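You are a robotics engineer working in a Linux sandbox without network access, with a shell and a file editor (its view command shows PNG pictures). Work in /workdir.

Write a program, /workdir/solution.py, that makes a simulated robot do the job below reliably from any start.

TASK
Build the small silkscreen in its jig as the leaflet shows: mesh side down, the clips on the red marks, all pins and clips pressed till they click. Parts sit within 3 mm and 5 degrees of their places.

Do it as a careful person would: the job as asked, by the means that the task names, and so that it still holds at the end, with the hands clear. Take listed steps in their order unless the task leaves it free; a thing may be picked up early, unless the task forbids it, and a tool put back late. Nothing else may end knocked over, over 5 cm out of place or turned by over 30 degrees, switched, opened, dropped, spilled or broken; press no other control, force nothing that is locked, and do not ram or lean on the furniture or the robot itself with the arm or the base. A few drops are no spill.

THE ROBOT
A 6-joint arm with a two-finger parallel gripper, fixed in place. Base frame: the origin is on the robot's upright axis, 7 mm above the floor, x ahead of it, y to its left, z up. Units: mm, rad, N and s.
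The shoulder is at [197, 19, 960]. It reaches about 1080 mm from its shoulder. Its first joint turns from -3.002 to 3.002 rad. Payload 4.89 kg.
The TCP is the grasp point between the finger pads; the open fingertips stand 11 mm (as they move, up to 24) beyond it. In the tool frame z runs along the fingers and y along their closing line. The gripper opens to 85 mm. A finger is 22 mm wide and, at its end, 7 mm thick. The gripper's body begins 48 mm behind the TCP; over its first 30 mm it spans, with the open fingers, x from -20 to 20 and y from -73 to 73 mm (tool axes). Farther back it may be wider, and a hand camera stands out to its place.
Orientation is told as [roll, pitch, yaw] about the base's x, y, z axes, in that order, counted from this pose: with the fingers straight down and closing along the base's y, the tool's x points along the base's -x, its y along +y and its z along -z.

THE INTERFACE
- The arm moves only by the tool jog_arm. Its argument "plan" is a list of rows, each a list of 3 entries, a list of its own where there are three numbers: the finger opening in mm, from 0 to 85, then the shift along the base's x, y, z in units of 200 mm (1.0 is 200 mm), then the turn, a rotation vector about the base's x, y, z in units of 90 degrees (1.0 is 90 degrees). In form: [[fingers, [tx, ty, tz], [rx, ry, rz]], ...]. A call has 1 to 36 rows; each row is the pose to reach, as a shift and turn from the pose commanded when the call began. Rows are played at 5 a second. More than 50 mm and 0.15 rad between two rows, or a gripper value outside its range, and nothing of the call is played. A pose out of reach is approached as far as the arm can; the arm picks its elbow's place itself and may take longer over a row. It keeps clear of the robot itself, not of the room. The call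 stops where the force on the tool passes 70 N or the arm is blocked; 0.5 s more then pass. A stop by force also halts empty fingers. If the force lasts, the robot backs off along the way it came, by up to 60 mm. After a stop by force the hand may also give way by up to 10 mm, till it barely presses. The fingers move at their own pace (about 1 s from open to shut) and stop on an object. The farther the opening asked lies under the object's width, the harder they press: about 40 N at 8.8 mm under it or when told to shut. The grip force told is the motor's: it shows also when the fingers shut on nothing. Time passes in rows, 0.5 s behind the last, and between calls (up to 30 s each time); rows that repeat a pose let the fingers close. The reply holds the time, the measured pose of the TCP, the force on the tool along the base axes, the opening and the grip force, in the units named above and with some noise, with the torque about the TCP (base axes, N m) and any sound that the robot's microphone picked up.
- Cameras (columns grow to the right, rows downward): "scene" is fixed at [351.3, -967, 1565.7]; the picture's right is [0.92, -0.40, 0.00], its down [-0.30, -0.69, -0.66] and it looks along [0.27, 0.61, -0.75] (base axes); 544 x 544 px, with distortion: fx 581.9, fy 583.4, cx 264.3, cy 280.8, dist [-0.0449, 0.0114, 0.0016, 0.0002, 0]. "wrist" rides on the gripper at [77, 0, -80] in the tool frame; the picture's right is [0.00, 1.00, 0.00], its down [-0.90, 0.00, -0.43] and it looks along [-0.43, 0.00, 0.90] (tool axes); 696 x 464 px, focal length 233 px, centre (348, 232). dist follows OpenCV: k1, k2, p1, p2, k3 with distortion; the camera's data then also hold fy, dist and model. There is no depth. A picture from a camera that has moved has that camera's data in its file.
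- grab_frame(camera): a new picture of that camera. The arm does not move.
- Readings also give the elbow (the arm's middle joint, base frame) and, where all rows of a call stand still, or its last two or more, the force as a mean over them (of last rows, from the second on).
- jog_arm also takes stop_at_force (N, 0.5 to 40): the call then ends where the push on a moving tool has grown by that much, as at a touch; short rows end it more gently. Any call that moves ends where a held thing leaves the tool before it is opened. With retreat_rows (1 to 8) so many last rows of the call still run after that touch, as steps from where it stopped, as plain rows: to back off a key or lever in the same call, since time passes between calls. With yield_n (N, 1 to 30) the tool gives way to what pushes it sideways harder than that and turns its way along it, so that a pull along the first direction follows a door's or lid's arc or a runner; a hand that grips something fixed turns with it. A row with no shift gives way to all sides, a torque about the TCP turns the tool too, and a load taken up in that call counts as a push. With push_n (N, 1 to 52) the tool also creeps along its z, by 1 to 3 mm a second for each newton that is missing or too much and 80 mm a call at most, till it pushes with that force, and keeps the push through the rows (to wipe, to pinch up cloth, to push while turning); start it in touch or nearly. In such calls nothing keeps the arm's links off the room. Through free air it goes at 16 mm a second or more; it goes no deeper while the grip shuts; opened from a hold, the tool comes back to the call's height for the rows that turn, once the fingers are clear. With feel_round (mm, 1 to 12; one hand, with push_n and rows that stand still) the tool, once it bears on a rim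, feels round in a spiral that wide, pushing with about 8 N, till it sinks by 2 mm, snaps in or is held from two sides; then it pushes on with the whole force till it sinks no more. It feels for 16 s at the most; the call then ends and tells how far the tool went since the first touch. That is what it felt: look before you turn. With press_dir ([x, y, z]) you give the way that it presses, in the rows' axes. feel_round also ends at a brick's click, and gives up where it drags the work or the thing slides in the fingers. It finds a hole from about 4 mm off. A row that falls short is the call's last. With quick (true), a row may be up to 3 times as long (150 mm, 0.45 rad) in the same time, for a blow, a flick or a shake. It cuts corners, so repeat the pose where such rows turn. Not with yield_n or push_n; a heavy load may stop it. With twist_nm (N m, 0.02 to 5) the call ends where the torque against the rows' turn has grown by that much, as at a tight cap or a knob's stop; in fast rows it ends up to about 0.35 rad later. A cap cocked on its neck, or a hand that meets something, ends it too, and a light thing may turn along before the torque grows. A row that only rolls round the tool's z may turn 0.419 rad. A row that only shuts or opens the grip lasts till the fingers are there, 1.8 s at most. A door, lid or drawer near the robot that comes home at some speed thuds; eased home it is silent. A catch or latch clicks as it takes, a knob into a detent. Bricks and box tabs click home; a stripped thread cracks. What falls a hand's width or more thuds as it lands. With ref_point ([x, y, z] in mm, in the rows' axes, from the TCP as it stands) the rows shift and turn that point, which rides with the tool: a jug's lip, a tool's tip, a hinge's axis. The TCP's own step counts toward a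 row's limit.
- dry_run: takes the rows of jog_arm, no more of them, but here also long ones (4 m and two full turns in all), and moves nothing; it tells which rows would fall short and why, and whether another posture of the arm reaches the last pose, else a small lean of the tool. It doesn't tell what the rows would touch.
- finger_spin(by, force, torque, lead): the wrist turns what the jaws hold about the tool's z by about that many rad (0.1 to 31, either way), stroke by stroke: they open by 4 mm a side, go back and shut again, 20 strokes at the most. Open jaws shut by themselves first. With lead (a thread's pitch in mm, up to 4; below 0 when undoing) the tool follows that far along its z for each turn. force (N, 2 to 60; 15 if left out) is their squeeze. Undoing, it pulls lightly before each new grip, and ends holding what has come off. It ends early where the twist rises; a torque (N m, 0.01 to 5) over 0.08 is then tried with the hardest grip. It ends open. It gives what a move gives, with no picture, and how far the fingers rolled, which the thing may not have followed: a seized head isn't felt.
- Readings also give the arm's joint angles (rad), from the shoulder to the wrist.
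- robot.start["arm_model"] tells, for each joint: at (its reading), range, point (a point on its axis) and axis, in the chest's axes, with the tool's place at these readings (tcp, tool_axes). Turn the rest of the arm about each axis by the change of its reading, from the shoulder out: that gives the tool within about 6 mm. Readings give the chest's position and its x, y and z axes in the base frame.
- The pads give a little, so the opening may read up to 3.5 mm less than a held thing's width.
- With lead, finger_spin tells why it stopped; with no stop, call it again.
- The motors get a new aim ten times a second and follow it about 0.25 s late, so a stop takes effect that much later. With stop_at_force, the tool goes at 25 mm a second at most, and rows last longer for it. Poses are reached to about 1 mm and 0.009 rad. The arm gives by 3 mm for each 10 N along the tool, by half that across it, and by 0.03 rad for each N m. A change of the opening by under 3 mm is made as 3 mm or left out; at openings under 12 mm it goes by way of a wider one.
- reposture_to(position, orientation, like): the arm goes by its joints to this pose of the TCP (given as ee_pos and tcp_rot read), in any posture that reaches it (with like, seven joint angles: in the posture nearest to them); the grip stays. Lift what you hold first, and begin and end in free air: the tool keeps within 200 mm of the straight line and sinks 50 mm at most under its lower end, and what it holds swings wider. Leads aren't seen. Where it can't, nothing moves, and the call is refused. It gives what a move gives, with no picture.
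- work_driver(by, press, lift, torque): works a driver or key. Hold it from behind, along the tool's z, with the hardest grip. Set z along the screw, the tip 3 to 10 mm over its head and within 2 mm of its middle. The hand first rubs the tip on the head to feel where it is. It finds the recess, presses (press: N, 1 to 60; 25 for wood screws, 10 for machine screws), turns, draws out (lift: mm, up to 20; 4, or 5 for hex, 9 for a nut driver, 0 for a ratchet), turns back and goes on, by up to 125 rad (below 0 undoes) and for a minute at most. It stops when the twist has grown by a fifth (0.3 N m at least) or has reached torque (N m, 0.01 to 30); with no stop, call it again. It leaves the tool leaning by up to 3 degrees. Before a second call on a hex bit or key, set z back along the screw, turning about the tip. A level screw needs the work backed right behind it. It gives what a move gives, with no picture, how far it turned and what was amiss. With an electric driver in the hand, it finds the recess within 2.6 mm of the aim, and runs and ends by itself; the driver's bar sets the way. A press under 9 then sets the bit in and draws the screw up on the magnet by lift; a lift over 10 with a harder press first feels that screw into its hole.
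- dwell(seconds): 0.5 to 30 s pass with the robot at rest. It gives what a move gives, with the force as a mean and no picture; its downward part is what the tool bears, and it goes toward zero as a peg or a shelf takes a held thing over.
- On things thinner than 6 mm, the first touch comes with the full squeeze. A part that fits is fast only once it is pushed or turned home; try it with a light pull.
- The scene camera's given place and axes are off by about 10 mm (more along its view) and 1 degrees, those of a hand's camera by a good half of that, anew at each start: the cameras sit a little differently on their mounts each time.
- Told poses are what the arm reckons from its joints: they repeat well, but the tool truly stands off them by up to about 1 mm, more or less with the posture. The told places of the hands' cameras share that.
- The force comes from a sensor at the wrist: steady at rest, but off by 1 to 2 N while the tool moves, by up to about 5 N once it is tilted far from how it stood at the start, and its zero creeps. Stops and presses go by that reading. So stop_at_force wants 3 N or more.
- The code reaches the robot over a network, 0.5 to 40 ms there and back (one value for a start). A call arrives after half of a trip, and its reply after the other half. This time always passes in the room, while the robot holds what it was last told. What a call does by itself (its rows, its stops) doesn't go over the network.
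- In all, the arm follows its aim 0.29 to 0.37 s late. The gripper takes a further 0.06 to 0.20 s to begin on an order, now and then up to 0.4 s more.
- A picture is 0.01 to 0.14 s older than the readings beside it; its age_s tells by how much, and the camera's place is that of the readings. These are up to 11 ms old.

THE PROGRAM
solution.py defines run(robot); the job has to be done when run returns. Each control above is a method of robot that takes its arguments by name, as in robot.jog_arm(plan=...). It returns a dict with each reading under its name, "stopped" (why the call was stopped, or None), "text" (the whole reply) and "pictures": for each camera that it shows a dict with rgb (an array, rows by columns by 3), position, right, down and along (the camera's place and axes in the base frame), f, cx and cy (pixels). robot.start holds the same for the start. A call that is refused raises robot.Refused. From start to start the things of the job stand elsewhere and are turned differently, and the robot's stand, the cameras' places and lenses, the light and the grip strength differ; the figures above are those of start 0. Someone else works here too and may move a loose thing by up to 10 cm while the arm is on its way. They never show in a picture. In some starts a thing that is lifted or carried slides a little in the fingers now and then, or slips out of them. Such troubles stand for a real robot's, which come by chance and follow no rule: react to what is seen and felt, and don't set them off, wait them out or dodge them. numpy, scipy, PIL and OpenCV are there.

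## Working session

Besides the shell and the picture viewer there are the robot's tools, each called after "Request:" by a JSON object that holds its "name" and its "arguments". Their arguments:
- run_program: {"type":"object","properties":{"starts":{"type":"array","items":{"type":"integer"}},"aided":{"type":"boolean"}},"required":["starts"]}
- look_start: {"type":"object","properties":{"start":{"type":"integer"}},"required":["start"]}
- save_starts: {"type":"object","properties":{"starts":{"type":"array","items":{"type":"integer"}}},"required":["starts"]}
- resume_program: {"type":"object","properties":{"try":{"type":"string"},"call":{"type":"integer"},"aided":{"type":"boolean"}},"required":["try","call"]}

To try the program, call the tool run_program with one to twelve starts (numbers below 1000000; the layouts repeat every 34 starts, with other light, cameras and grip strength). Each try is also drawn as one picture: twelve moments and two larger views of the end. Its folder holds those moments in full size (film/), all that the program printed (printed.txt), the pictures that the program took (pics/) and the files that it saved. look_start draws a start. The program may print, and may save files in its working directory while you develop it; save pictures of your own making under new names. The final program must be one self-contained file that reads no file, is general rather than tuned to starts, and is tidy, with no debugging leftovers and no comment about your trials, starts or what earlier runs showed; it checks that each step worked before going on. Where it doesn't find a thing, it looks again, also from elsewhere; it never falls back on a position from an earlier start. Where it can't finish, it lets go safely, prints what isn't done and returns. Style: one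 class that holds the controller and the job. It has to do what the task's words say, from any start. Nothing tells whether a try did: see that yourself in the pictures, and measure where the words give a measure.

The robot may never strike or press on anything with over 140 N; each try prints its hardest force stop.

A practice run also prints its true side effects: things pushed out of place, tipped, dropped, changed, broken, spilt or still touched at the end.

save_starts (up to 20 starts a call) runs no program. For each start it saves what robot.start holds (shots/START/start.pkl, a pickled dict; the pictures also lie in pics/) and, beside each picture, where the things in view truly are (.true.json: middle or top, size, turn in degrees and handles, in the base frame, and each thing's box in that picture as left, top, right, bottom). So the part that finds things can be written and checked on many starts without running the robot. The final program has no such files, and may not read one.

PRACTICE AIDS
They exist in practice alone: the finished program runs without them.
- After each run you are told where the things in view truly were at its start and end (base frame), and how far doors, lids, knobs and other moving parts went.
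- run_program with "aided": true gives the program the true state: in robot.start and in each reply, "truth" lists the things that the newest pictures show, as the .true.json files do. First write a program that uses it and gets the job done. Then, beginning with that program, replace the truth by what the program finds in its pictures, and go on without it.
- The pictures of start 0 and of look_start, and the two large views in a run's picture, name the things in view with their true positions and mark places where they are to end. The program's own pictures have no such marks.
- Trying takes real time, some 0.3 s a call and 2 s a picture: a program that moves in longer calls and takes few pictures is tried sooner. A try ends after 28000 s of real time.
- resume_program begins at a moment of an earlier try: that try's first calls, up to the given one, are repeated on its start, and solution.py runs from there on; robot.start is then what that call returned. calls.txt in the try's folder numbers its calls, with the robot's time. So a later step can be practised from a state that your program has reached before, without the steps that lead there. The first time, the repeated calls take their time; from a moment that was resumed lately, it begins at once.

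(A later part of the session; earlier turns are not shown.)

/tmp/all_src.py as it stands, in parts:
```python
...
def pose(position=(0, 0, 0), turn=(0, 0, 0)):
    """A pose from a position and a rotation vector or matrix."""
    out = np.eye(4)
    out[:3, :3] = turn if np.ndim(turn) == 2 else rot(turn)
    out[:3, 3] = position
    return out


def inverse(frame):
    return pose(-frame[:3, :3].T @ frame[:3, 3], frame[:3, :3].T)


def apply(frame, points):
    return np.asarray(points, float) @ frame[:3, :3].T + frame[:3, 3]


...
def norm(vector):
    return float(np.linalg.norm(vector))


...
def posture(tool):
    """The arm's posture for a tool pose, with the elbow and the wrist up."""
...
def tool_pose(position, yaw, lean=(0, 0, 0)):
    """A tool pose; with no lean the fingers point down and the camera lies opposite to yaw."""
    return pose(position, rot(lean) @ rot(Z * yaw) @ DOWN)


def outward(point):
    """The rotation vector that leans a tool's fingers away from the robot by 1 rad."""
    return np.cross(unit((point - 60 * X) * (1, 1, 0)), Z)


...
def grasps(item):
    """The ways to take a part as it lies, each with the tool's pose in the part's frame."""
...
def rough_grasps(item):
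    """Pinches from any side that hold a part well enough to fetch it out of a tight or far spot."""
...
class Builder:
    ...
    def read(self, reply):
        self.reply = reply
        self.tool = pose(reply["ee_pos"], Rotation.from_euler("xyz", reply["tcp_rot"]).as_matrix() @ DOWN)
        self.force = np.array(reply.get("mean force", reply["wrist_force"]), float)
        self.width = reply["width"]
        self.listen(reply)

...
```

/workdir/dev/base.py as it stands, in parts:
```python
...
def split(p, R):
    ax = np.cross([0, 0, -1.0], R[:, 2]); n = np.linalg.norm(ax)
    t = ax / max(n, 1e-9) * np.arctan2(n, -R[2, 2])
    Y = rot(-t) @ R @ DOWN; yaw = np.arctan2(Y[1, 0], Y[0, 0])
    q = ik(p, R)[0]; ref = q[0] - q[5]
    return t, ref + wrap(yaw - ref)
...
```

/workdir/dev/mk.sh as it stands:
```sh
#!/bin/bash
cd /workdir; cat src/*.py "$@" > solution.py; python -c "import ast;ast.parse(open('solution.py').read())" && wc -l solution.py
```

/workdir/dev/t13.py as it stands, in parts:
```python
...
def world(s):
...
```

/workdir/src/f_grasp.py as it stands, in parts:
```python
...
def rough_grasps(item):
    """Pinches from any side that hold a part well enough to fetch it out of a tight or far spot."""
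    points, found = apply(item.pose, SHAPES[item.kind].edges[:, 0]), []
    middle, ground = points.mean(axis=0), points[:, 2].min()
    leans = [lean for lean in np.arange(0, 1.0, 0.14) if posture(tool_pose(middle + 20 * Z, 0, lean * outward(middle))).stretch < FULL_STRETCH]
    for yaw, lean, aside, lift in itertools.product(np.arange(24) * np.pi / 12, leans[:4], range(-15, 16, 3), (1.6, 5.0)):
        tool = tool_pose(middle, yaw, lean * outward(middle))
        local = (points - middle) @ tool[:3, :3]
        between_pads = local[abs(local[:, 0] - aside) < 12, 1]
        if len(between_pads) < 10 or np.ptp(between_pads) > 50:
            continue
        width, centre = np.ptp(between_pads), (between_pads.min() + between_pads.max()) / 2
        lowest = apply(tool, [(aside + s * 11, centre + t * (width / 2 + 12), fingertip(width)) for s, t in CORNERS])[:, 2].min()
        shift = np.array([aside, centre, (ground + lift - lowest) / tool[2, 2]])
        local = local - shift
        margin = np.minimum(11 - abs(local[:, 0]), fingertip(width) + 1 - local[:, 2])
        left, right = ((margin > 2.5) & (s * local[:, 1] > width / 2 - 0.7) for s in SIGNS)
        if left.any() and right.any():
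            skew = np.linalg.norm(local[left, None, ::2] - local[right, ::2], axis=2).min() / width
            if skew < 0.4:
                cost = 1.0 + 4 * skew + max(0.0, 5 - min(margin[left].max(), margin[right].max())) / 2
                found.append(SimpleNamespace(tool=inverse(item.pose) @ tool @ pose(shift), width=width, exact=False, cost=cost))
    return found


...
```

```bash
cd /workdir && cat src/d_vision.py src/e_detect.py
```

```text
# ---- Pictures ----

MIX = np.array([[0.58, 1.6, 1.0], [0.58, -1.6, 1.0], [0.58, 0.0, -2.0]], np.float32)
UNMIX = np.linalg.inv(MIX)


def make_view(picture, tool=None, opening=0.0, mount=np.eye(4)):
    """A picture with its camera, its colours evened out for edge finding, and where the hand leaves it free."""
    smooth = cv2.GaussianBlur(picture["rgb"].astype(np.float32), (0, 0), 0.6)
    told = pose(picture["position"], np.array([picture["right"], picture["down"], picture["along"]]).T)
    view = SimpleNamespace(rgb=smooth, tones=np.sqrt(smooth + 5) @ MIX, told=told, camera=told @ mount, tool=tool,
                           focal=np.array([picture["f"], picture.get("fy", picture["f"])]), dist=picture.get("dist"),
                           centre=np.array([picture["cx"], picture["cy"]]), free=np.zeros(smooth.shape[:2], np.uint8))
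    view.free[3:-3, 3:-3] = 1
    if tool is not None:
        view.free[-45:] = 0
        view.free = uncovered(view, corners_of(moved(tool, hand_boxes(opening)[:-3]), 1.0))
    return view


def uncovered(view, bodies):
    """Where a view is free and none of some bodies, each given by its corners, shows in it."""
    free = view.free.copy()
    for corners in bodies:
        cv2.fillConvexPoly(free, cv2.convexHull(np.clip(project(view, corners), -3000, 3000).astype(np.int32)), 0)
    return free


def project(view, points):
    local = apply(inverse(view.camera), points)
    flat = local[..., :2] / np.maximum(local[..., 2:], 1.0)
    if view.dist is not None:
        square = np.minimum((flat ** 2).sum(axis=-1, keepdims=True), 1.0)
        flat = flat * (1 + view.dist[0] * square + view.dist[1] * square ** 2)
    return flat * view.focal + view.centre


def sample(image, pixels):
    flat = pixels.reshape(len(pixels), -1, 2).astype(np.float32)
    values = cv2.remap(image, flat, None, cv2.INTER_LINEAR, borderMode=cv2.BORDER_REPLICATE)
    return values.reshape(pixels.shape[:-1] + image.shape[2:])


def rectify(view, image, free, frame, xs, ys):
    """The image as it lies on the x-y plane of a frame, and where on that plane it is free."""
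    grid = np.dstack([*np.meshgrid(xs, ys), np.zeros((len(ys), len(xs)))])
    pixels = project(view, apply(frame, grid))
    return sample(image, pixels), sample(free, pixels)


def spot_jig(view, middle, reach, step):
    """The best match, on the level of middle, for four green guides round a plain board."""
    xs = np.arange(-reach, reach + step, step)
    image, valid = rectify(view, np.log(view.rgb + 8), view.free, pose(middle), xs, xs)
    valid = valid.astype(np.float32)
    green, warm = (image[..., 1] - image[..., 0]) * valid, (image[..., 0] - image[..., 2]) * valid
    grid = np.dstack(np.meshgrid(*[np.arange(-140, 141, step)] * 2))

    def mean(values, mask):
        return cv2.filter2D(values, -1, (mask / mask.sum()).astype(np.float32), borderType=cv2.BORDER_CONSTANT)

    best = (-np.inf, None)
    for angle in np.radians(np.arange(0, 180, step)):
        x, y = np.moveaxis(grid @ rot(Z * angle)[:2, :2], 2, 0)
        guides = (abs(x) < 119) & (abs(y) < 94) & (abs(x) > 75) & (abs(y) > 50) & ((abs(x) > 106) | (abs(y) > 81))
        board = (abs(x) < 100) & (abs(y) < 75)
        level = mean(green, board)
        spread = np.sqrt(np.maximum(mean(green ** 2, board) - level ** 2, 0))
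        score = np.min([mean(green, guides & (x * s > 0) & (y * t > 0)) for s, t in CORNERS], axis=0) - level - 2 * spread
        score = np.minimum(score, mean(warm, board) - mean(warm, guides)) * (mean(valid, board | guides) > 0.97)
        row, column = np.unravel_index(score.argmax(), score.shape)
        if score[row, column] > best[0]:
            place = middle + np.array([xs[column], xs[row], 0])
            outward = (rot(Z * angle) @ Y) @ (place - 60 * X) > 0
            best = (score[row, column], pose(place, Z * (angle if outward else angle - np.pi)))
    return best


def trace(view, item, radius, blockers):
    """Looks within radius pixels of each visible edge sample of a thing for an edge in the picture."""
    eye = view.camera[:3, 3]
    own_eye = apply(inverse(item.pose), eye)
    if item.kind == "pin":
        edges = pin_outline(own_eye)
    else:
        edges = SHAPES[item.kind].edges
        edges = edges[(unit(own_eye - edges[:, 0]) * edges[:, 2]).sum(axis=1) > 0.3]
        blockers = np.concatenate([blockers, bulk([item])])
    if len(edges) < 4:
        return None
    points = apply(item.pose, edges[:, 0])
    keep = (sample(view.free, project(view, points)) > 0) & ((points - eye) @ view.camera[:3, 2] > 30)
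    keep[keep] = ~hidden(eye, points[keep], blockers)
    if keep.sum() < 4:
        return None
    edges, points = edges[keep], points[keep]
    pixels = project(view, points)
    along = unit(project(view, points + 0.3 * edges[:, 1] @ item.pose[:3, :3].T) - pixels)
    across = along[:, ::-1] * (-1, 1)
    offsets = np.arange(-radius - 1.5, radius + 1.51, 0.5)
    spots = pixels[:, None, None] + offsets[:, None, None] * across[:, None, None] \
        + np.array([-1.2, 0, 1.2])[:, None] * along[:, None, None]
    patch = sample(view.tones, spots)
    profile, drift = patch.mean(axis=2), np.linalg.norm(patch[:, 2:-2, 2] - patch[:, 2:-2, 0], axis=2)
    slope, offsets = np.linalg.norm(profile[:, 2:] - profile[:, :-2], axis=2), offsets[2:-2]
    before, middle, after = slope[:, :-2], slope[:, 1:-1], slope[:, 2:]
    peaks = np.where((middle >= before) & (middle >= after), middle, 0)
    pick = np.arange(len(points)), np.argmax(np.sqrt(peaks) * np.exp(-(offsets / radius) ** 2), axis=1)
    bend = np.minimum(before[pick] - 2 * middle[pick] + after[pick], -1e-6)
    miss = offsets[pick[1]] + np.clip(0.25 * (before[pick] - after[pick]) / bend, -0.5, 0.5)
    local = apply(inverse(view.camera), points)
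    pull = np.c_[across, -(across * local[:, :2]).sum(axis=1) / local[:, 2]] * view.focal[0] / local[:, 2:]
    straight = peaks[pick] ** 2 / (peaks[pick] ** 2 + drift[pick] ** 2 + 0.01)
    return SimpleNamespace(edges=edges, points=points, local=local, pull=pull, miss=miss, straight=straight,
                           strength=np.clip(peaks[pick] / 0.5 - 0.4, 0, 1))


def evidence(view, item, radius, blockers):
    """Normal equations of one view for a twist of the thing and a twist of the camera on its mount."""
    seen = trace(view, item, radius, blockers)
    if seen is None:
        return np.zeros((12, 12)), np.zeros(12)
    pull = seen.pull @ view.camera[:3, :3].T
    rows = np.c_[pull, np.cross(seen.points - item.pose[:3, 3], pull), -seen.pull, -np.cross(seen.local, seen.pull)]
    weights = seen.strength / (1 + (seen.miss / (0.3 * radius)) ** 2) / (0.35 * radius) ** 2
    matrix, vector = rows.T @ (rows * weights[:, None]), rows.T @ (weights * seen.miss)
    wobble = np.diag(np.repeat([0.15, 0.0004], 3) ** -2.0)
    share = matrix[:, 6:] @ np.linalg.inv(matrix[6:, 6:] + wobble)
    return matrix - share @ matrix[6:], vector - share @ vector[6:]


def fit(item, views, spread, radii, blockers=NO_BOXES, axes=np.eye(3)):
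    """Moves a thing onto its edges in the views. spread: how far it may be off along and about axes."""
    start, frame = item.pose, np.kron(np.eye(2), axes)
    prior = frame @ np.diag(np.asarray(spread, float) ** -2) @ frame.T
    for radius in radii:
        matrix, vector = map(sum, zip(*[evidence(view, item, radius, blockers) for view in views]))
        item.pose = nudged(item.pose, np.linalg.solve(matrix[:6, :6] + prior, vector[:6] - prior @ difference(item.pose, start)))


def support(item, views, blockers=NO_BOXES):
    """How well a thing's visible edges, its length and both its ends alike, lie on edges in the views (0 to 1)."""
    seen = [found for found in (trace(view, item, 1.5, blockers) for view in views) if found]
    if not seen:
        return 0.0
    edges, strength, miss, straight = (np.concatenate([getattr(found, key) for found in seen])
                                       for key in ("edges", "strength", "miss", "straight"))
    hits = strength * np.exp(-(miss / 0.9) ** 2)
    if item.kind == "pin":
        shaft = edges[:, 0, 2] < -0.1
        return float(np.sqrt(np.prod([1.3 * (hits * straight)[part].sum() / (part.sum() + 1) for part in (shaft, ~shaft)])))
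    group = np.sign(edges[:, 0, 0]) * (abs(edges[:, 1, 0]) < 0.99)
    shares = [hits[group == value].mean() for value in np.unique(group) if (group == value).sum() >= 6]
    return float((hits.mean() + min(shares, default=0.0)) / 2)


# ---- Finding parts ----

def resting(kind, turn):
    """A part turned by a rotation vector, standing on the ground with its middle over the origin."""
    points = SHAPES[kind].edges[:, 0] @ rot(turn).T
    low, high = points.min(axis=0), points.max(axis=0)
    return pose(np.r_[-(low + high)[:2] / 2 * (kind != "pin"), -low[2]], turn)


# A lying pin rests on its tip, balances on its head's side, or leans on something.
PIN_TILTS = (1.326, 1.6, 1.86)
PIN_LYING, PIN_STANDING = resting("pin", PIN_TILTS[0] * Y), resting("pin", np.pi * Y)
RESTS = {kind: [resting(kind, np.pi * turn) for turn in (0 * X, X / 2, X, Y / 2)[:count]]
         for kind, count in (("panel", 1), ("long bar", 3), ("short bar", 3), ("clip", 4))}
RESTS["pin"] = [PIN_LYING, PIN_STANDING]

# Where a thing shows its colour, and its bounds of lightness, redness and yellowness against the jig's board.
COLOURS = {"jig": ([(x, y, 0) for x in (-60, -20, 20, 60) for y in (-40, 0, 40)], None, None),
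           "long bar": ([(x, 0, 12) for x in range(-50, 51, 20)], (-0.3, -0.25, -1), (1, 0.2, 1)),
           "short bar": ([(x, 0, 12) for x in range(-50, 51, 20)], (-0.9, -0.05, -1), (0.15, 0.45, 1)),
           "panel": ([(x, y, 1) for x in (-40, 0, 40) for y in (-20, 20)], (-1, -0.4, -0.05), (1, 0.1, 2)),
           "clip": ([(x, y, 13.5) for x in (-10, 0, 10) for y in (-5, 5)], (-2, 0.3, -2), (1, 2, 1)),
           "pin": ([(x, y, 5.5) for x, y in 3 * np.array(CORNERS)], (-1.9, -0.27, -0.5), (-0.55, -0.05, -0.15))}


def plan_maps(views, frame, xs, ys, blockers=NO_BOXES):
    """Edge directions (as doubled angles) and log colours on a level plane, averaged over the views."""
    edges, colours, total, height = 0.0, 0.0, 1e-6, frame[2, 3] + 4
    bodies = [np.maximum(corners, (-np.inf, -np.inf, height)) for corners in corners_of(blockers) if corners[:, 2].max() > height]
    for view in views:
        image, valid = rectify(view, view.tones, uncovered(view, bodies) + np.float32(0.003) * view.free, frame, xs, ys)
        eye = apply(inverse(frame), view.camera[:3, 3])
        square = (xs - eye[0]) ** 2 + (ys[:, None] - eye[1]) ** 2 + eye[2] ** 2
        weight = (cv2.erode(valid, np.ones((3, 3))) * (eye[2] * 250 / square) ** 2.5).astype(np.float32)[..., None]
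        right, up = cv2.Sobel(image, -1, 1, 0, scale=0.25), cv2.Sobel(image, -1, 0, 1, scale=0.25)
        xx, xy, yy = ((a * b).sum(axis=2) for a, b in ((right, right), (right, up), (up, up)))
        edges = edges + weight * np.dstack([xx - yy, 2 * xy]) / (xx + yy + 0.8)[..., None]
        colours = colours + weight * np.log(np.maximum(image @ UNMIX, 3) ** 2)
        total = total + weight
    return SimpleNamespace(edges=cv2.GaussianBlur(edges / (total + 0.01), (0, 0), 0.7), colours=colours / total, xs=xs, ys=ys)


def plan_area(views, middle, reach):
    """A patch of the bench to search in some views, with room for its maps at each height."""
    xs, ys = (np.arange(at - half, at + half, 1.5) for at, half in zip(middle, reach))
    return SimpleNamespace(views=views, xs=xs, ys=ys, maps={})


def spot_leaflet(maps):
    """The best match for the foot of a leaflet, a long step from dark to white."""
    light, step = maps.colours.min(axis=2), maps.xs[1] - maps.xs[0]
    best = (-np.inf, None)
    for angle in range(-30, 31):
        turn = cv2.getRotationMatrix2D((light.shape[1] / 2, light.shape[0] / 2), angle, 1.0)
        level = cv2.blur(cv2.warpAffine(light, turn, light.shape[::-1], borderMode=cv2.BORDER_REPLICATE), (1, 3))
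        score = cv2.blur(np.tanh(2 * (level[4:] - level[:-4])), (int(420 / step), 1), borderType=cv2.BORDER_CONSTANT)
        row, column = np.unravel_index(score.argmax(), score.shape)
        if score[row, column] > best[0]:
            x, y = cv2.invertAffineTransform(turn) @ (column, row + 2, 1) * step + (maps.xs[0], maps.ys[0])
            best = (score[row, column], pose((x, y, 0), Z * np.radians(angle)))
    return best


def stencils(kind):
    """For each way that a part can rest, the edge samples that show from above and the height where they lie."""
    if kind == "pin":
        outlines = [(PIN_LYING, pin_outline(apply(inverse(PIN_LYING), 300 * Z + X)), 7),
                    (PIN_STANDING, np.array(ring(0, 0, 0, 3.5)), 24), (PIN_STANDING, np.array(ring(0, 0, 0, 8)), 7)]
    else:
        outlines, edges = [], SHAPES[kind].edges
        for rest in RESTS[kind]:
            heights = apply(rest, edges[:, 0])[:, 2]
            outlines.append((rest, edges[(edges[:, 2] @ rest[2, :3] > 0.9) & (heights > heights.max() - 1)], heights.max()))
    return [SimpleNamespace(kind=kind, rest=rest, points=apply(rest, edges[:, 0]), tangents=edges[:, 1] @ rest[:3, :3].T, height=height)
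            for rest, edges, height in outlines]


def pin_shading(maps, yaw):
    """How much each cell looks like a bright shaft with a dark head lying toward yaw."""
    light, step = maps.colours.mean(axis=2), maps.xs[1] - maps.xs[0]

    def at(x, y, blur):
        shift = np.c_[np.eye(2), -(rot(Z * yaw) @ (x, y, 0))[:2] / step]
        return cv2.warpAffine(cv2.GaussianBlur(light, (0, 0), blur / step), shift, light.shape[::-1], borderMode=cv2.BORDER_REPLICATE)

    head, shaft = at(6, 0, 2.5), np.minimum(at(-6, 0, 1.2), at(-11, 0, 1.2))
    around = sum(np.clip(at(x, y, 1.5) - head, -0.3, 0.3) for x, y in ((6, 12), (6, -12), (16, 0)))
    return np.clip((shaft - head) / 0.5, 0, 1) * np.clip(0.5 + around / 1.2, 0, 1)


def hues(colours):
    """Lightness, redness and yellowness from log colours."""
    return colours @ np.array([[1 / 3, 1, 0], [1 / 3, -1, 1], [1 / 3, 0, -1]])


def colour_match(kind, relative):
    """How well hues, taken against the board's, suit a kind of part (0.2 to 1)."""
    _, low, high = COLOURS[kind]
    excess = (relative - np.clip(relative, low, high)) / (0.2, 0.07, 0.09)
    return 0.2 + 0.8 * np.nan_to_num(np.exp(-(excess ** 2).sum(axis=-1)))


def candidates(maps, stencil, board):
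    """Likely places (x, y, yaw) for a stencil on the maps of a plane, the best first."""
    kind, rest, points, tangents = stencil.kind, stencil.rest, stencil.points, stencil.tangents
    step, reach = maps.xs[1] - maps.xs[0], np.linalg.norm(points[:, :2], axis=1).max()
    half = int(reach / step) + 2
    padded = cv2.copyMakeBorder(maps.edges, half, half, half, half, cv2.BORDER_CONSTANT)
    period = np.pi if abs(rest[2, 2]) > 0.9 else 2 * np.pi
    best, best_yaw = np.zeros((2,) + maps.edges.shape[:2], np.float32)
    for yaw in np.linspace(0, period, int(period * reach / 3.6), endpoint=False):
        cells = np.round(points @ rot(Z * yaw).T / step).astype(int) + half
        doubled = 2 * (np.arctan2(tangents[:, 1], tangents[:, 0]) + yaw)
        kernel = np.zeros((2 * half + 1, 2 * half + 1, 2), np.float32)
        np.add.at(kernel, (cells[:, 1], cells[:, 0]), -np.c_[np.cos(doubled), np.sin(doubled)] / len(points))
        score = cv2.matchTemplate(padded, kernel, cv2.TM_CCORR) * (pin_shading(maps, yaw) if rest is PIN_LYING else 1)
        best_yaw[score > best] = yaw
        best = np.maximum(best, score)
    found = []
    for row, column in zip(*np.nonzero((best >= cv2.dilate(best, np.ones((9, 9)))) & (best > 0.05))):
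        x, y, yaw = maps.xs[column], maps.ys[row], float(best_yaw[row, column])
        cells = apply(pose(turn=Z * yaw) @ rest, COLOURS[kind][0])[:, :2] / step + (column, row)
        found.append((best[row, column] * colour_match(kind, hues(sample(maps.colours, cells)) - board).mean(), x, y, yaw))
    return [entry[1:] for entry in sorted(found, reverse=True)]


def nearest(views, item, count):
    """The views that see a thing best."""
    middle = item.pose[None, :3, 3]
    ranked = sorted(views, key=lambda view: norm(view.camera[:3, 3] - middle) + 150 * (sample(view.free, project(view, middle))[0] == 0))
    return ranked[:count]


def tint(item, points, views, blockers):
    """The hues at points in a thing's frame; NaN if they can't be seen."""
    points, found = apply(item.pose, points), []
    for view in views:
        pixels = project(view, points)
        seen = (sample(view.free, pixels) > 0) & ~hidden(view.camera[:3, 3], points, blockers)
        found += list(np.log(sample(view.rgb, pixels)[seen] + 5))
    return hues(np.median(found, axis=0)) if found else np.full(3, np.nan)


def merit(item, views, blockers, board):
    """How sure it is, by edges, by colour and by the room that other things leave, that a part is there (0 to 1)."""
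    colour = tint(item, COLOURS[item.kind][0], views, blockers)
    sure = support(item, views, blockers) * colour_match(item.kind, colour - board)
    if item.kind == "pin":
        shine = tint(item, [(0, 0, z) for z in (-7, -10, -13)], views, blockers)[0] - colour[0]
        sure *= np.clip(np.nan_to_num(shine) / 0.45, 0.3, 1)
    return float(sure * np.clip((gaps(bulk([item]), blockers).min() + 6) / 3.5, 0, 1))


def tilted(pin, tilt):
    """A lying pin's pose with its head where it is, at another tilt."""
    out = pose(turn=Z * heading(pin, 2)) @ resting("pin", tilt * Y)
    ground = apply(pin, SHAPES["pin"].edges[:, 0])[:, 2].min()
    return shifted(out, (apply(pin, 5.5 * Z) - apply(out, 5.5 * Z)) * (1, 1, 0) + ground * Z)


def settle(item, views, blockers, board, slack):
    """Fits a part that lies flat or askew to the views, a lying pin from each of its tilts, and rates it."""
    lying = item.kind == "pin" and abs(item.pose[2, 2]) < 0.7
    tries = [thing(item.kind, start) for start in ([tilted(item.pose, tilt) for tilt in PIN_TILTS] if lying else [item.pose])]
    for other in tries:
        tilt = 0.15 if item.askew else 0.06 if lying else 0.01
        radii = [radius for radius in (9, 7, 5, 4, 3, 3, 2, 2, 1.5) if radius <= slack + 1 + 3 * item.askew]
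        fit(other, views, (slack, slack, 4.0 if item.askew else 0.5, tilt, tilt, 0.2), radii, blockers)
        if lying:
            other.pose = pose(other.pose[:3, 3], Z * heading(other.pose, 2)) @ pose(turn=np.arccos(other.pose[2, 2]) * Y)
        other.merit = merit(other, views, blockers, board)
    best = max(tries, key=lambda other: other.merit)
    item.pose, item.merit = best.pose, best.merit
```

```bash
cd /workdir && cat src/m_find.py dev/log.py dev/sum.py dev/t13.py dev/t14.py dev/ed.py; cat dev/t22.py
```

```text
    def guesses(self, kind, area, thorough):
        """Rated guesses where a part lies in an area: the usual way on the bench, or also turned over or on other things."""
        known, blockers, found = self.obstacles(), bulk(self.things()), []
        for level, stencil in itertools.product(LEVELS, stencils(kind)) if thorough else [(0.0, stencils(kind)[0])]:
            height = 3.5 * round((level + stencil.height) / 3.5)
            if height not in area.maps:
                area.maps[height] = plan_maps(area.views, self.at_jig(0, 0, height - BOARD), area.xs, area.ys, blockers)
            flips = (0, np.pi) if abs(stencil.rest[2, 2]) < 0.1 else (0,)
            items = (thing(kind, self.at_jig(x, y, level - BOARD, yaw + flip) @ stencil.rest)
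                     for x, y, yaw in candidates(area.maps[height], stencil, self.board) for flip in flips)
            items = (item for item in items if gaps(bulk([item])[:1], known).min() > -5 and gaps(bulk([item]), known).min() < 4)
            for item in itertools.islice(items, 24 if stencil.rest is PIN_LYING and not level else 8):
                item.askew = level > 0
                settle(item, nearest(area.views, item, 4), blockers, self.board, 3)
                x, y, _ = apply(inverse(self.jig.pose), item.pose[:3, 3])
                item.merit *= 0.7 ** ((abs(x) > 345 or y > 150) + sum(norm(item.pose[:3, 3] - spot) < 8 for spot in self.doubted))
                found.append(item)
        return sorted(found, key=lambda item: -item.merit)

    def find(self, views):
        """Looks in the views for the parts that are missing: first for the plain cases, then for the rest."""
        area = plan_area(views, (20, -35), (420, 260))
        for thorough, kind in itertools.product((False, True), RESTS):
            for item in self.guesses(kind, area, thorough) if self.missing(kind) else []:
                likely = item.merit > (LIKELY if thorough else SURE)[kind]
                if likely and self.missing(kind) and gaps(bulk([item]), bulk(self.loose)).min() > -4:
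                    self.loose.append(item)

    def missing(self, kind):
        return len(self.vacancies(kind)) - sum(item.kind == kind for item in self.loose)

    def first_look(self):
        """Measures the jig, the leaflet and the parts."""
        close = self.calibrate(self.find_jig())
        views, ground = self.survey(SURVEY, 245), self.at_jig(0, 0, -BOARD)
        self.adjust(close + views, (2, 1.5, 1.5), 0.01)
        self.settle_on(self.jig.pose)
        self.board = tint(self.jig, COLOURS["jig"][0], views, NO_BOXES)
        score, foot = spot_leaflet(plan_maps(views, ground, np.arange(-470, 470, 1.5), np.arange(40, 290, 1.5)))
        if score > 0.5:
            self.leaflets = [leaflet_box(ground @ foot)] + [leaflet_box(self.at_jig(x, 105, -BOARD), 300) for x in (640, -760)]
        self.find(views)
        log("found", [(item.kind[:2], round(item.merit, 2)) for item in self.loose], "missing", [kind for kind in PLACES if self.missing(kind)], views[0].n, views[-1].n)

    def look_again(self):
        """Looks the bench over anew, from other spots each time, and closely where the hand is."""
        here = apply(inverse(self.jig.pose), self.tool[:3, 3])[:2]
        spots = [here + offset for offset in ((-45, -35), (45, -35), (45, 35), (-45, 35))]
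        views = self.survey(spots, 190) + self.survey(np.array(SURVEY) + self.chance.uniform(-25, 25, 2), 245)
        self.loose = []
        self.find(views)
        log("found", [(item.kind[:2], round(item.merit, 2)) for item in self.loose], "missing", [kind for kind in PLACES if self.missing(kind)], views[0].n, views[-1].n)


# ---- dev ----
import pickle as _pk, time as _tm, re as _re
_count=[0]
_B=[None]
def _logsnap(self):
    _B[0]=self
    r=self.listen(self.robot.grab_frame(camera="wrist")); picture=r["pictures"]["wrist"]; self.truth=r.get('truth')
    v=make_view(picture,self.tool,self.width,self.mount); v.n=_count[0]
    W=[(t.kind,t.pose,getattr(t,'slot',None)) for t in self.things() if t is not None]
    _pk.dump(dict(pic=picture,tool=self.tool,width=self.width,mount=self.mount,t=self.reply['t'],truth=self.truth,world=W,held=self.held and self.held.kind,grip=self.grip),open('v%03d.pkl'%_count[0],'wb')); _count[0]+=1
    return v
Builder.snap=_logsnap
np.set_printoptions(precision=2,suppress=True,linewidth=170)
def log(*a):
    with open('log.txt','a') as f: print('%4.0f'%(_B[0].reply['t'] if _B[0] else 0),*[np.round(x,3) if isinstance(x,np.ndarray) else x for x in a if not (isinstance(x,str) and x=='')],file=f)
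def heard(b):
    return ' '.join(l for l in b.reply['text'].split('\n') if _re.search('sound|heard|click|thud',l))
_KIND={'long frame bar':'long bar','short frame bar':'short bar','yellow mesh panel':'panel','corner pin':'pin','red frame clip':'clip'}
def true(b,item):
    T=getattr(b,'truth',None)
    if not T: return ''
    if isinstance(T,dict): T=T.get('things') or sum([v if isinstance(v,list) else v.get('things',[]) for v in T.values()],[])
    m=apply(item.pose,{'pin':(0,0,-3.5),'clip':(0,0,7.3)}.get(item.kind,(0,0,10)))
    c=[(norm(np.array(t['centre'])-m),i) for i,t in enumerate(T) if _KIND.get(t['name'])==item.kind]
    if not c: return 'T none'
    t=T[min(c)[1]]
    return 'T %s tilt %s/%.0f'%(np.round(np.array(t['centre'])-m,1),t['tilt'],np.degrees(np.arccos(np.clip(item.pose[2,2],-1,1))))
def restore(robot,run,n):
    r=_pk.load(open(f'/workdir/runs/{run}/v{n:03d}.pkl','rb'))
    if 'ee_pos' not in robot.start: robot.start=robot.dwell(seconds=0.5)
    b=Builder(robot); _B[0]=b; b.mount=r['mount']; b.settle_on(r['world'][0][1]); b.opening=b.width
    b.leaflets=[leaflet_box(b.at_jig(0,140,-9))]
    for k,p,slot in r['world'][2:]:
        t=thing(k,p); t.slot=slot; t.merit=0.5
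        (b.loose if slot is None else b.built).append(t)
    if r['held']: b.held=thing(r['held'],r['tool']@r['grip']); b.grip=r['grip']; b.opening=max(0,b.width-10)
    return b
_read=Builder.read
def _logread(self,reply):
    _read(self,reply); st=reply.get('stopped'); h=heard(self) if 'text' in reply else ''
    if (st and 'as much as was asked' not in st) or (h and h!='heard: snap') or norm(self.force)>65: log('  EVENT',st and st[:90],h,self.force)
Builder.read=_logread
import sys,glob,re
for d in sorted(glob.glob(f'/workdir/runs/{sys.argv[1]}_start*'),key=lambda d:int(d.split('start')[1])):
    try: L=open(d+'/log.txt').read().split('\n')
    except Exception: print(d,'no log'); continue
    ev=[l for l in L if re.search('TROUBLE|GAVE|SLID',l)]
    print(d.split('/')[-1],L[-2][:40].strip(),'| snaps',sum('snap' in l for l in L),'presses',sum(' press ' in l for l in L),'puts',sum(' put ' in l for l in L),'stages',sum('slot None' in l for l in L),'slid',sum('SLID' in l for l in L))
    for l in ev:
        if 'SLID' not in l: print('     ',re.sub(r'stopped in row \d+: ','',l)[:150])
exec(open('/workdir/dev/ds.py').read())
def world(s):
    J,L,P=WORLDS[s]; b=blank(J,np.eye(4)); b.loose=[thing(k,p) for k,p in L]
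    b.leaflets=[leaflet_box(P),leaflet_box(b.at_jig(640,105,-9),300),leaflet_box(b.at_jig(-760,105,-9),300)]; b.opening=b.width=85
    for it in b.loose:
        if it.kind=='pin':
            m=apply(it.pose,(0,0,-3.5)); e,t=min(((norm(m-c),t) for k,c,t in parts(s) if k=='pin'),key=lambda a:a[0])
            if e<8 and t['tilt']<170:
                p=pose((0,0,b.bench()),Z*heading(it.pose,2))@resting('pin',Y*np.radians(t['tilt'])); it.pose=shifted(p,(m-apply(p,(0,0,-3.5)))*(1,1,0))
    return b
def job(s): pass
exec(open('/workdir/dev/t13.py').read().split('def job')[0])
def job(s):
    b=world(s); b.chance=np.random.default_rng(0); b.setbacks=0; out=f'{s:2d}'; t=time.time()
    for kind in PLACES:
        n=0
        while b.vacancies(kind) and n<12:
            n+=1
            for it in [it for it in b.loose if it.kind==kind][::-1]:
                w=b.choose(it)
                if w.cost<np.inf: break
            else:
                out+=f' [{kind} NONE {apply(inverse(b.jig.pose),it.pose[:3,3]).round()} r{norm(it.pose[:2,3]):.0f}]'; w=SimpleNamespace(cost=0,goal=SimpleNamespace(slot=b.vacancies(kind)[0]))
            b.loose=[o for o in b.loose if o is not it]
            if w.goal.slot is None:
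                out+=f' {kind[0]}{"S" if w.grasp.exact else "R%.0f:"%w.grasp.width}{w.cost-4:.1f}'; it.pose=w.goal.pose
                if kind=='pin': it.pose=pose((*it.pose[:2,3],b.bench()),Z*heading(it.pose,2))@resting('pin',1.6*Y)
                it.fetched+=1; b.loose.append(it); continue
            if w.cost>4.5: out+=f' {kind[0]}{w.cost:.1f}'
            it.pose=b.place_of(kind,w.goal.slot); it.slot=w.goal.slot; b.built.append(it)
    return out+' %.0fs'%(time.time()-t)
if __name__=='__main__':
    with Pool(2) as p: print('\n'.join(p.map(job,range(34))))
def edit(p,*pairs):
    p='/workdir/src/'+p; s=open(p).read()
    for a,b in pairs:
        if isinstance(a,tuple):
            i=s.index(a[0]); j=s.index(a[1],i+1) if a[1] else len(s); s=s[:i]+b+s[j:]
        else:
            assert a in s,a; s=s.replace(a,b)
    open(p,'w').write(s)
exec(open('/workdir/dev/ds.py').read())
R={r[0]:r for r in pickle.load(open('/workdir/dev/pins.pkl','rb'))}
key=eval(sys.argv[1]); b,S,T=scene(key); b.loose=[thing(k,p) for k,p in R[key][2]]
xs, ys = np.arange(-470, 470, 1.5), np.arange(-320, 260, 1.5)
m=plan_maps(S,b.at_jig(0,0,7-9),xs,ys,bulk(b.things()))
im=cv2.resize(np.clip(np.exp(m.colours)*1.3,0,255).astype(np.uint8)[::-1,:,::-1],None,fx=2,fy=2)
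known=b.obstacles(); n=0
for x,y,yaw in candidates(m,'pin',PIN_LYING,b.board):
    it=thing('pin',b.at_jig(x,y,-9,yaw)@PIN_LYING)
    if gaps(bulk([it])[:1],known).min()>-5:
        p=(int((x+470)/0.75),int((260-y)/0.75)); cv2.circle(im,p,14,(0,255,255),1); cv2.putText(im,str(n),(p[0]+12,p[1]-12),0,0.5,(0,255,255),1); n+=1
        if n>30: break
cv2.imwrite('/workdir/view/a.png',im)
```

```bash
cd /workdir && cat > dev/t23.py <<'E'
exec(open('/workdir/dev/t13.py').read().split('def job')[0])
b=world(29); b.chance=np.random.default_rng(0); b.setbacks=0
it=max((i for i in b.loose if i.kind=='pin'),key=lambda i:norm(i.pose[:2,3]))
print(it.pose, apply(inverse(b.jig.pose),it.pose[:3,3]))
for lean in np.arange(0,1.1,0.07): print(round(lean,2), posture(tool_pose(it.pose[:3,3]+20*Z,0,lean*outward(it.pose[:3,3]))).stretch)
G=rough_grasps(it); print(len(G))
G=grasps(it); print([(round(posture(it.pose@g.tool).stretch)) for g in G][::2])
# radial distances of all pins
R=[]
for s in range(34):
    b=world(s)
    R+= [(round(norm(i.pose[:2,3]-(60,0))),s,i.kind) for i in b.loose]
print(sorted(R)[::-1][:15])
E
cat dev/ds.py | head -20; python dev/t23.py
```

```text
exec(open('/workdir/dev/lib.py').read())
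from multiprocessing import Pool
import re
cv2.setNumThreads(1)
def log(*a): pass
MID={'pin':(0,0,-3.5),'clip':(0,0,7.3)}
def rec(run,n): return pickle.load(open(f'/workdir/runs/{run}/v{n:03d}.pkl','rb'))
def tlist(T):
    if not T: return []
    if isinstance(T,dict): T=T.get('things') or sum([v if isinstance(v,list) else v.get('things',[]) for v in T.values()],[])
    return T
def blank(jig,mount):
    b=Builder.__new__(Builder); b.loose,b.built,b.held,b.doubted,b.hunches=[],[],None,[],[]; b.settle_on(jig); b.mount=mount; b.chance=np.random.default_rng(0); b.setbacks=0; return b
WORLDS=pickle.load(open('/workdir/dev/worlds.pkl','rb'))
def scene(key):
    """key: start number, or (run, first, last). Gives builder, views, true loose parts."""
    if isinstance(key,int):
        st,S=load_survey(key); b=blank(st['jig'],st['mount']); b.board=tint(b.jig,COLOURS['jig'][0],S,NO_BOXES); T=parts(key); s=key
    else:
        run,a,z=key; r=rec(run,z); b=blank(r['world'][0][1],r['mount']); S=[getview(run,n) for n in range(a,z+1)]; s=int(run.split('start')[1])
[[  -0.231    0.301   -0.925  705.549]
 [  -0.073   -0.954   -0.292 -746.716]
 [  -0.97     0.       0.242  748.745]
 [   0.       0.       0.       1.   ]] [250.907 -34.598  -1.238]
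0.0 879.4031667153646
0.07 862.1751831461492
0.14 845.507452411496
0.21 829.5172361669265
0.28 814.3249291754366
0.35 800.052908165478
0.42 786.8240308481791
0.49 774.7597618463247
0.56 763.9779269312154
0.63 754.5901311542475
0.7 746.6989186415907
0.77 740.3947979960851
0.84 735.7533008671471
0.91 732.8322738684589
0.98 731.6696169225366
1.05 732.281667597566
0
[975, 960, 945, 930, 916, 903, 890, 877, 865, 854, 844, 836, 828, 823, 818, 976, 960, 944, 930, 915, 901, 888, 877, 867, 856, 845, 836, 829, 822, 818]
[(1044, 28, 'clip'), (1032, 29, 'panel'), (1032, 11, 'panel'), (1030, 32, 'panel'), (1027, 14, 'panel'), (1014, 19, 'panel'), (1008, 17, 'panel'), (1005, 1, 'clip'), (1001, 26, 'panel'), (996, 14, 'pin'), (994, 4, 'clip'), (987, 29, 'pin'), (987, 18, 'panel'), (986, 19, 'clip'), (981, 33, 'panel')]
```

```bash
cd /workdir && sed -i "s/re.search('TROUBLE|GAVE|SLID',l)/re.search('TROUBLE|GAVE|SLID|EVENT',l)/" dev/sum.py && sed -i 's/if skew < 0.4:/if skew < 0.7:/' src/f_grasp.py && dev/mk.sh dev/log.py && df -h /workdir | tail -1 && du -sh runs
```

```text
1393 solution.py
/dev/vda        252G  3.6G   78G   5% /
1.9G	runs
```

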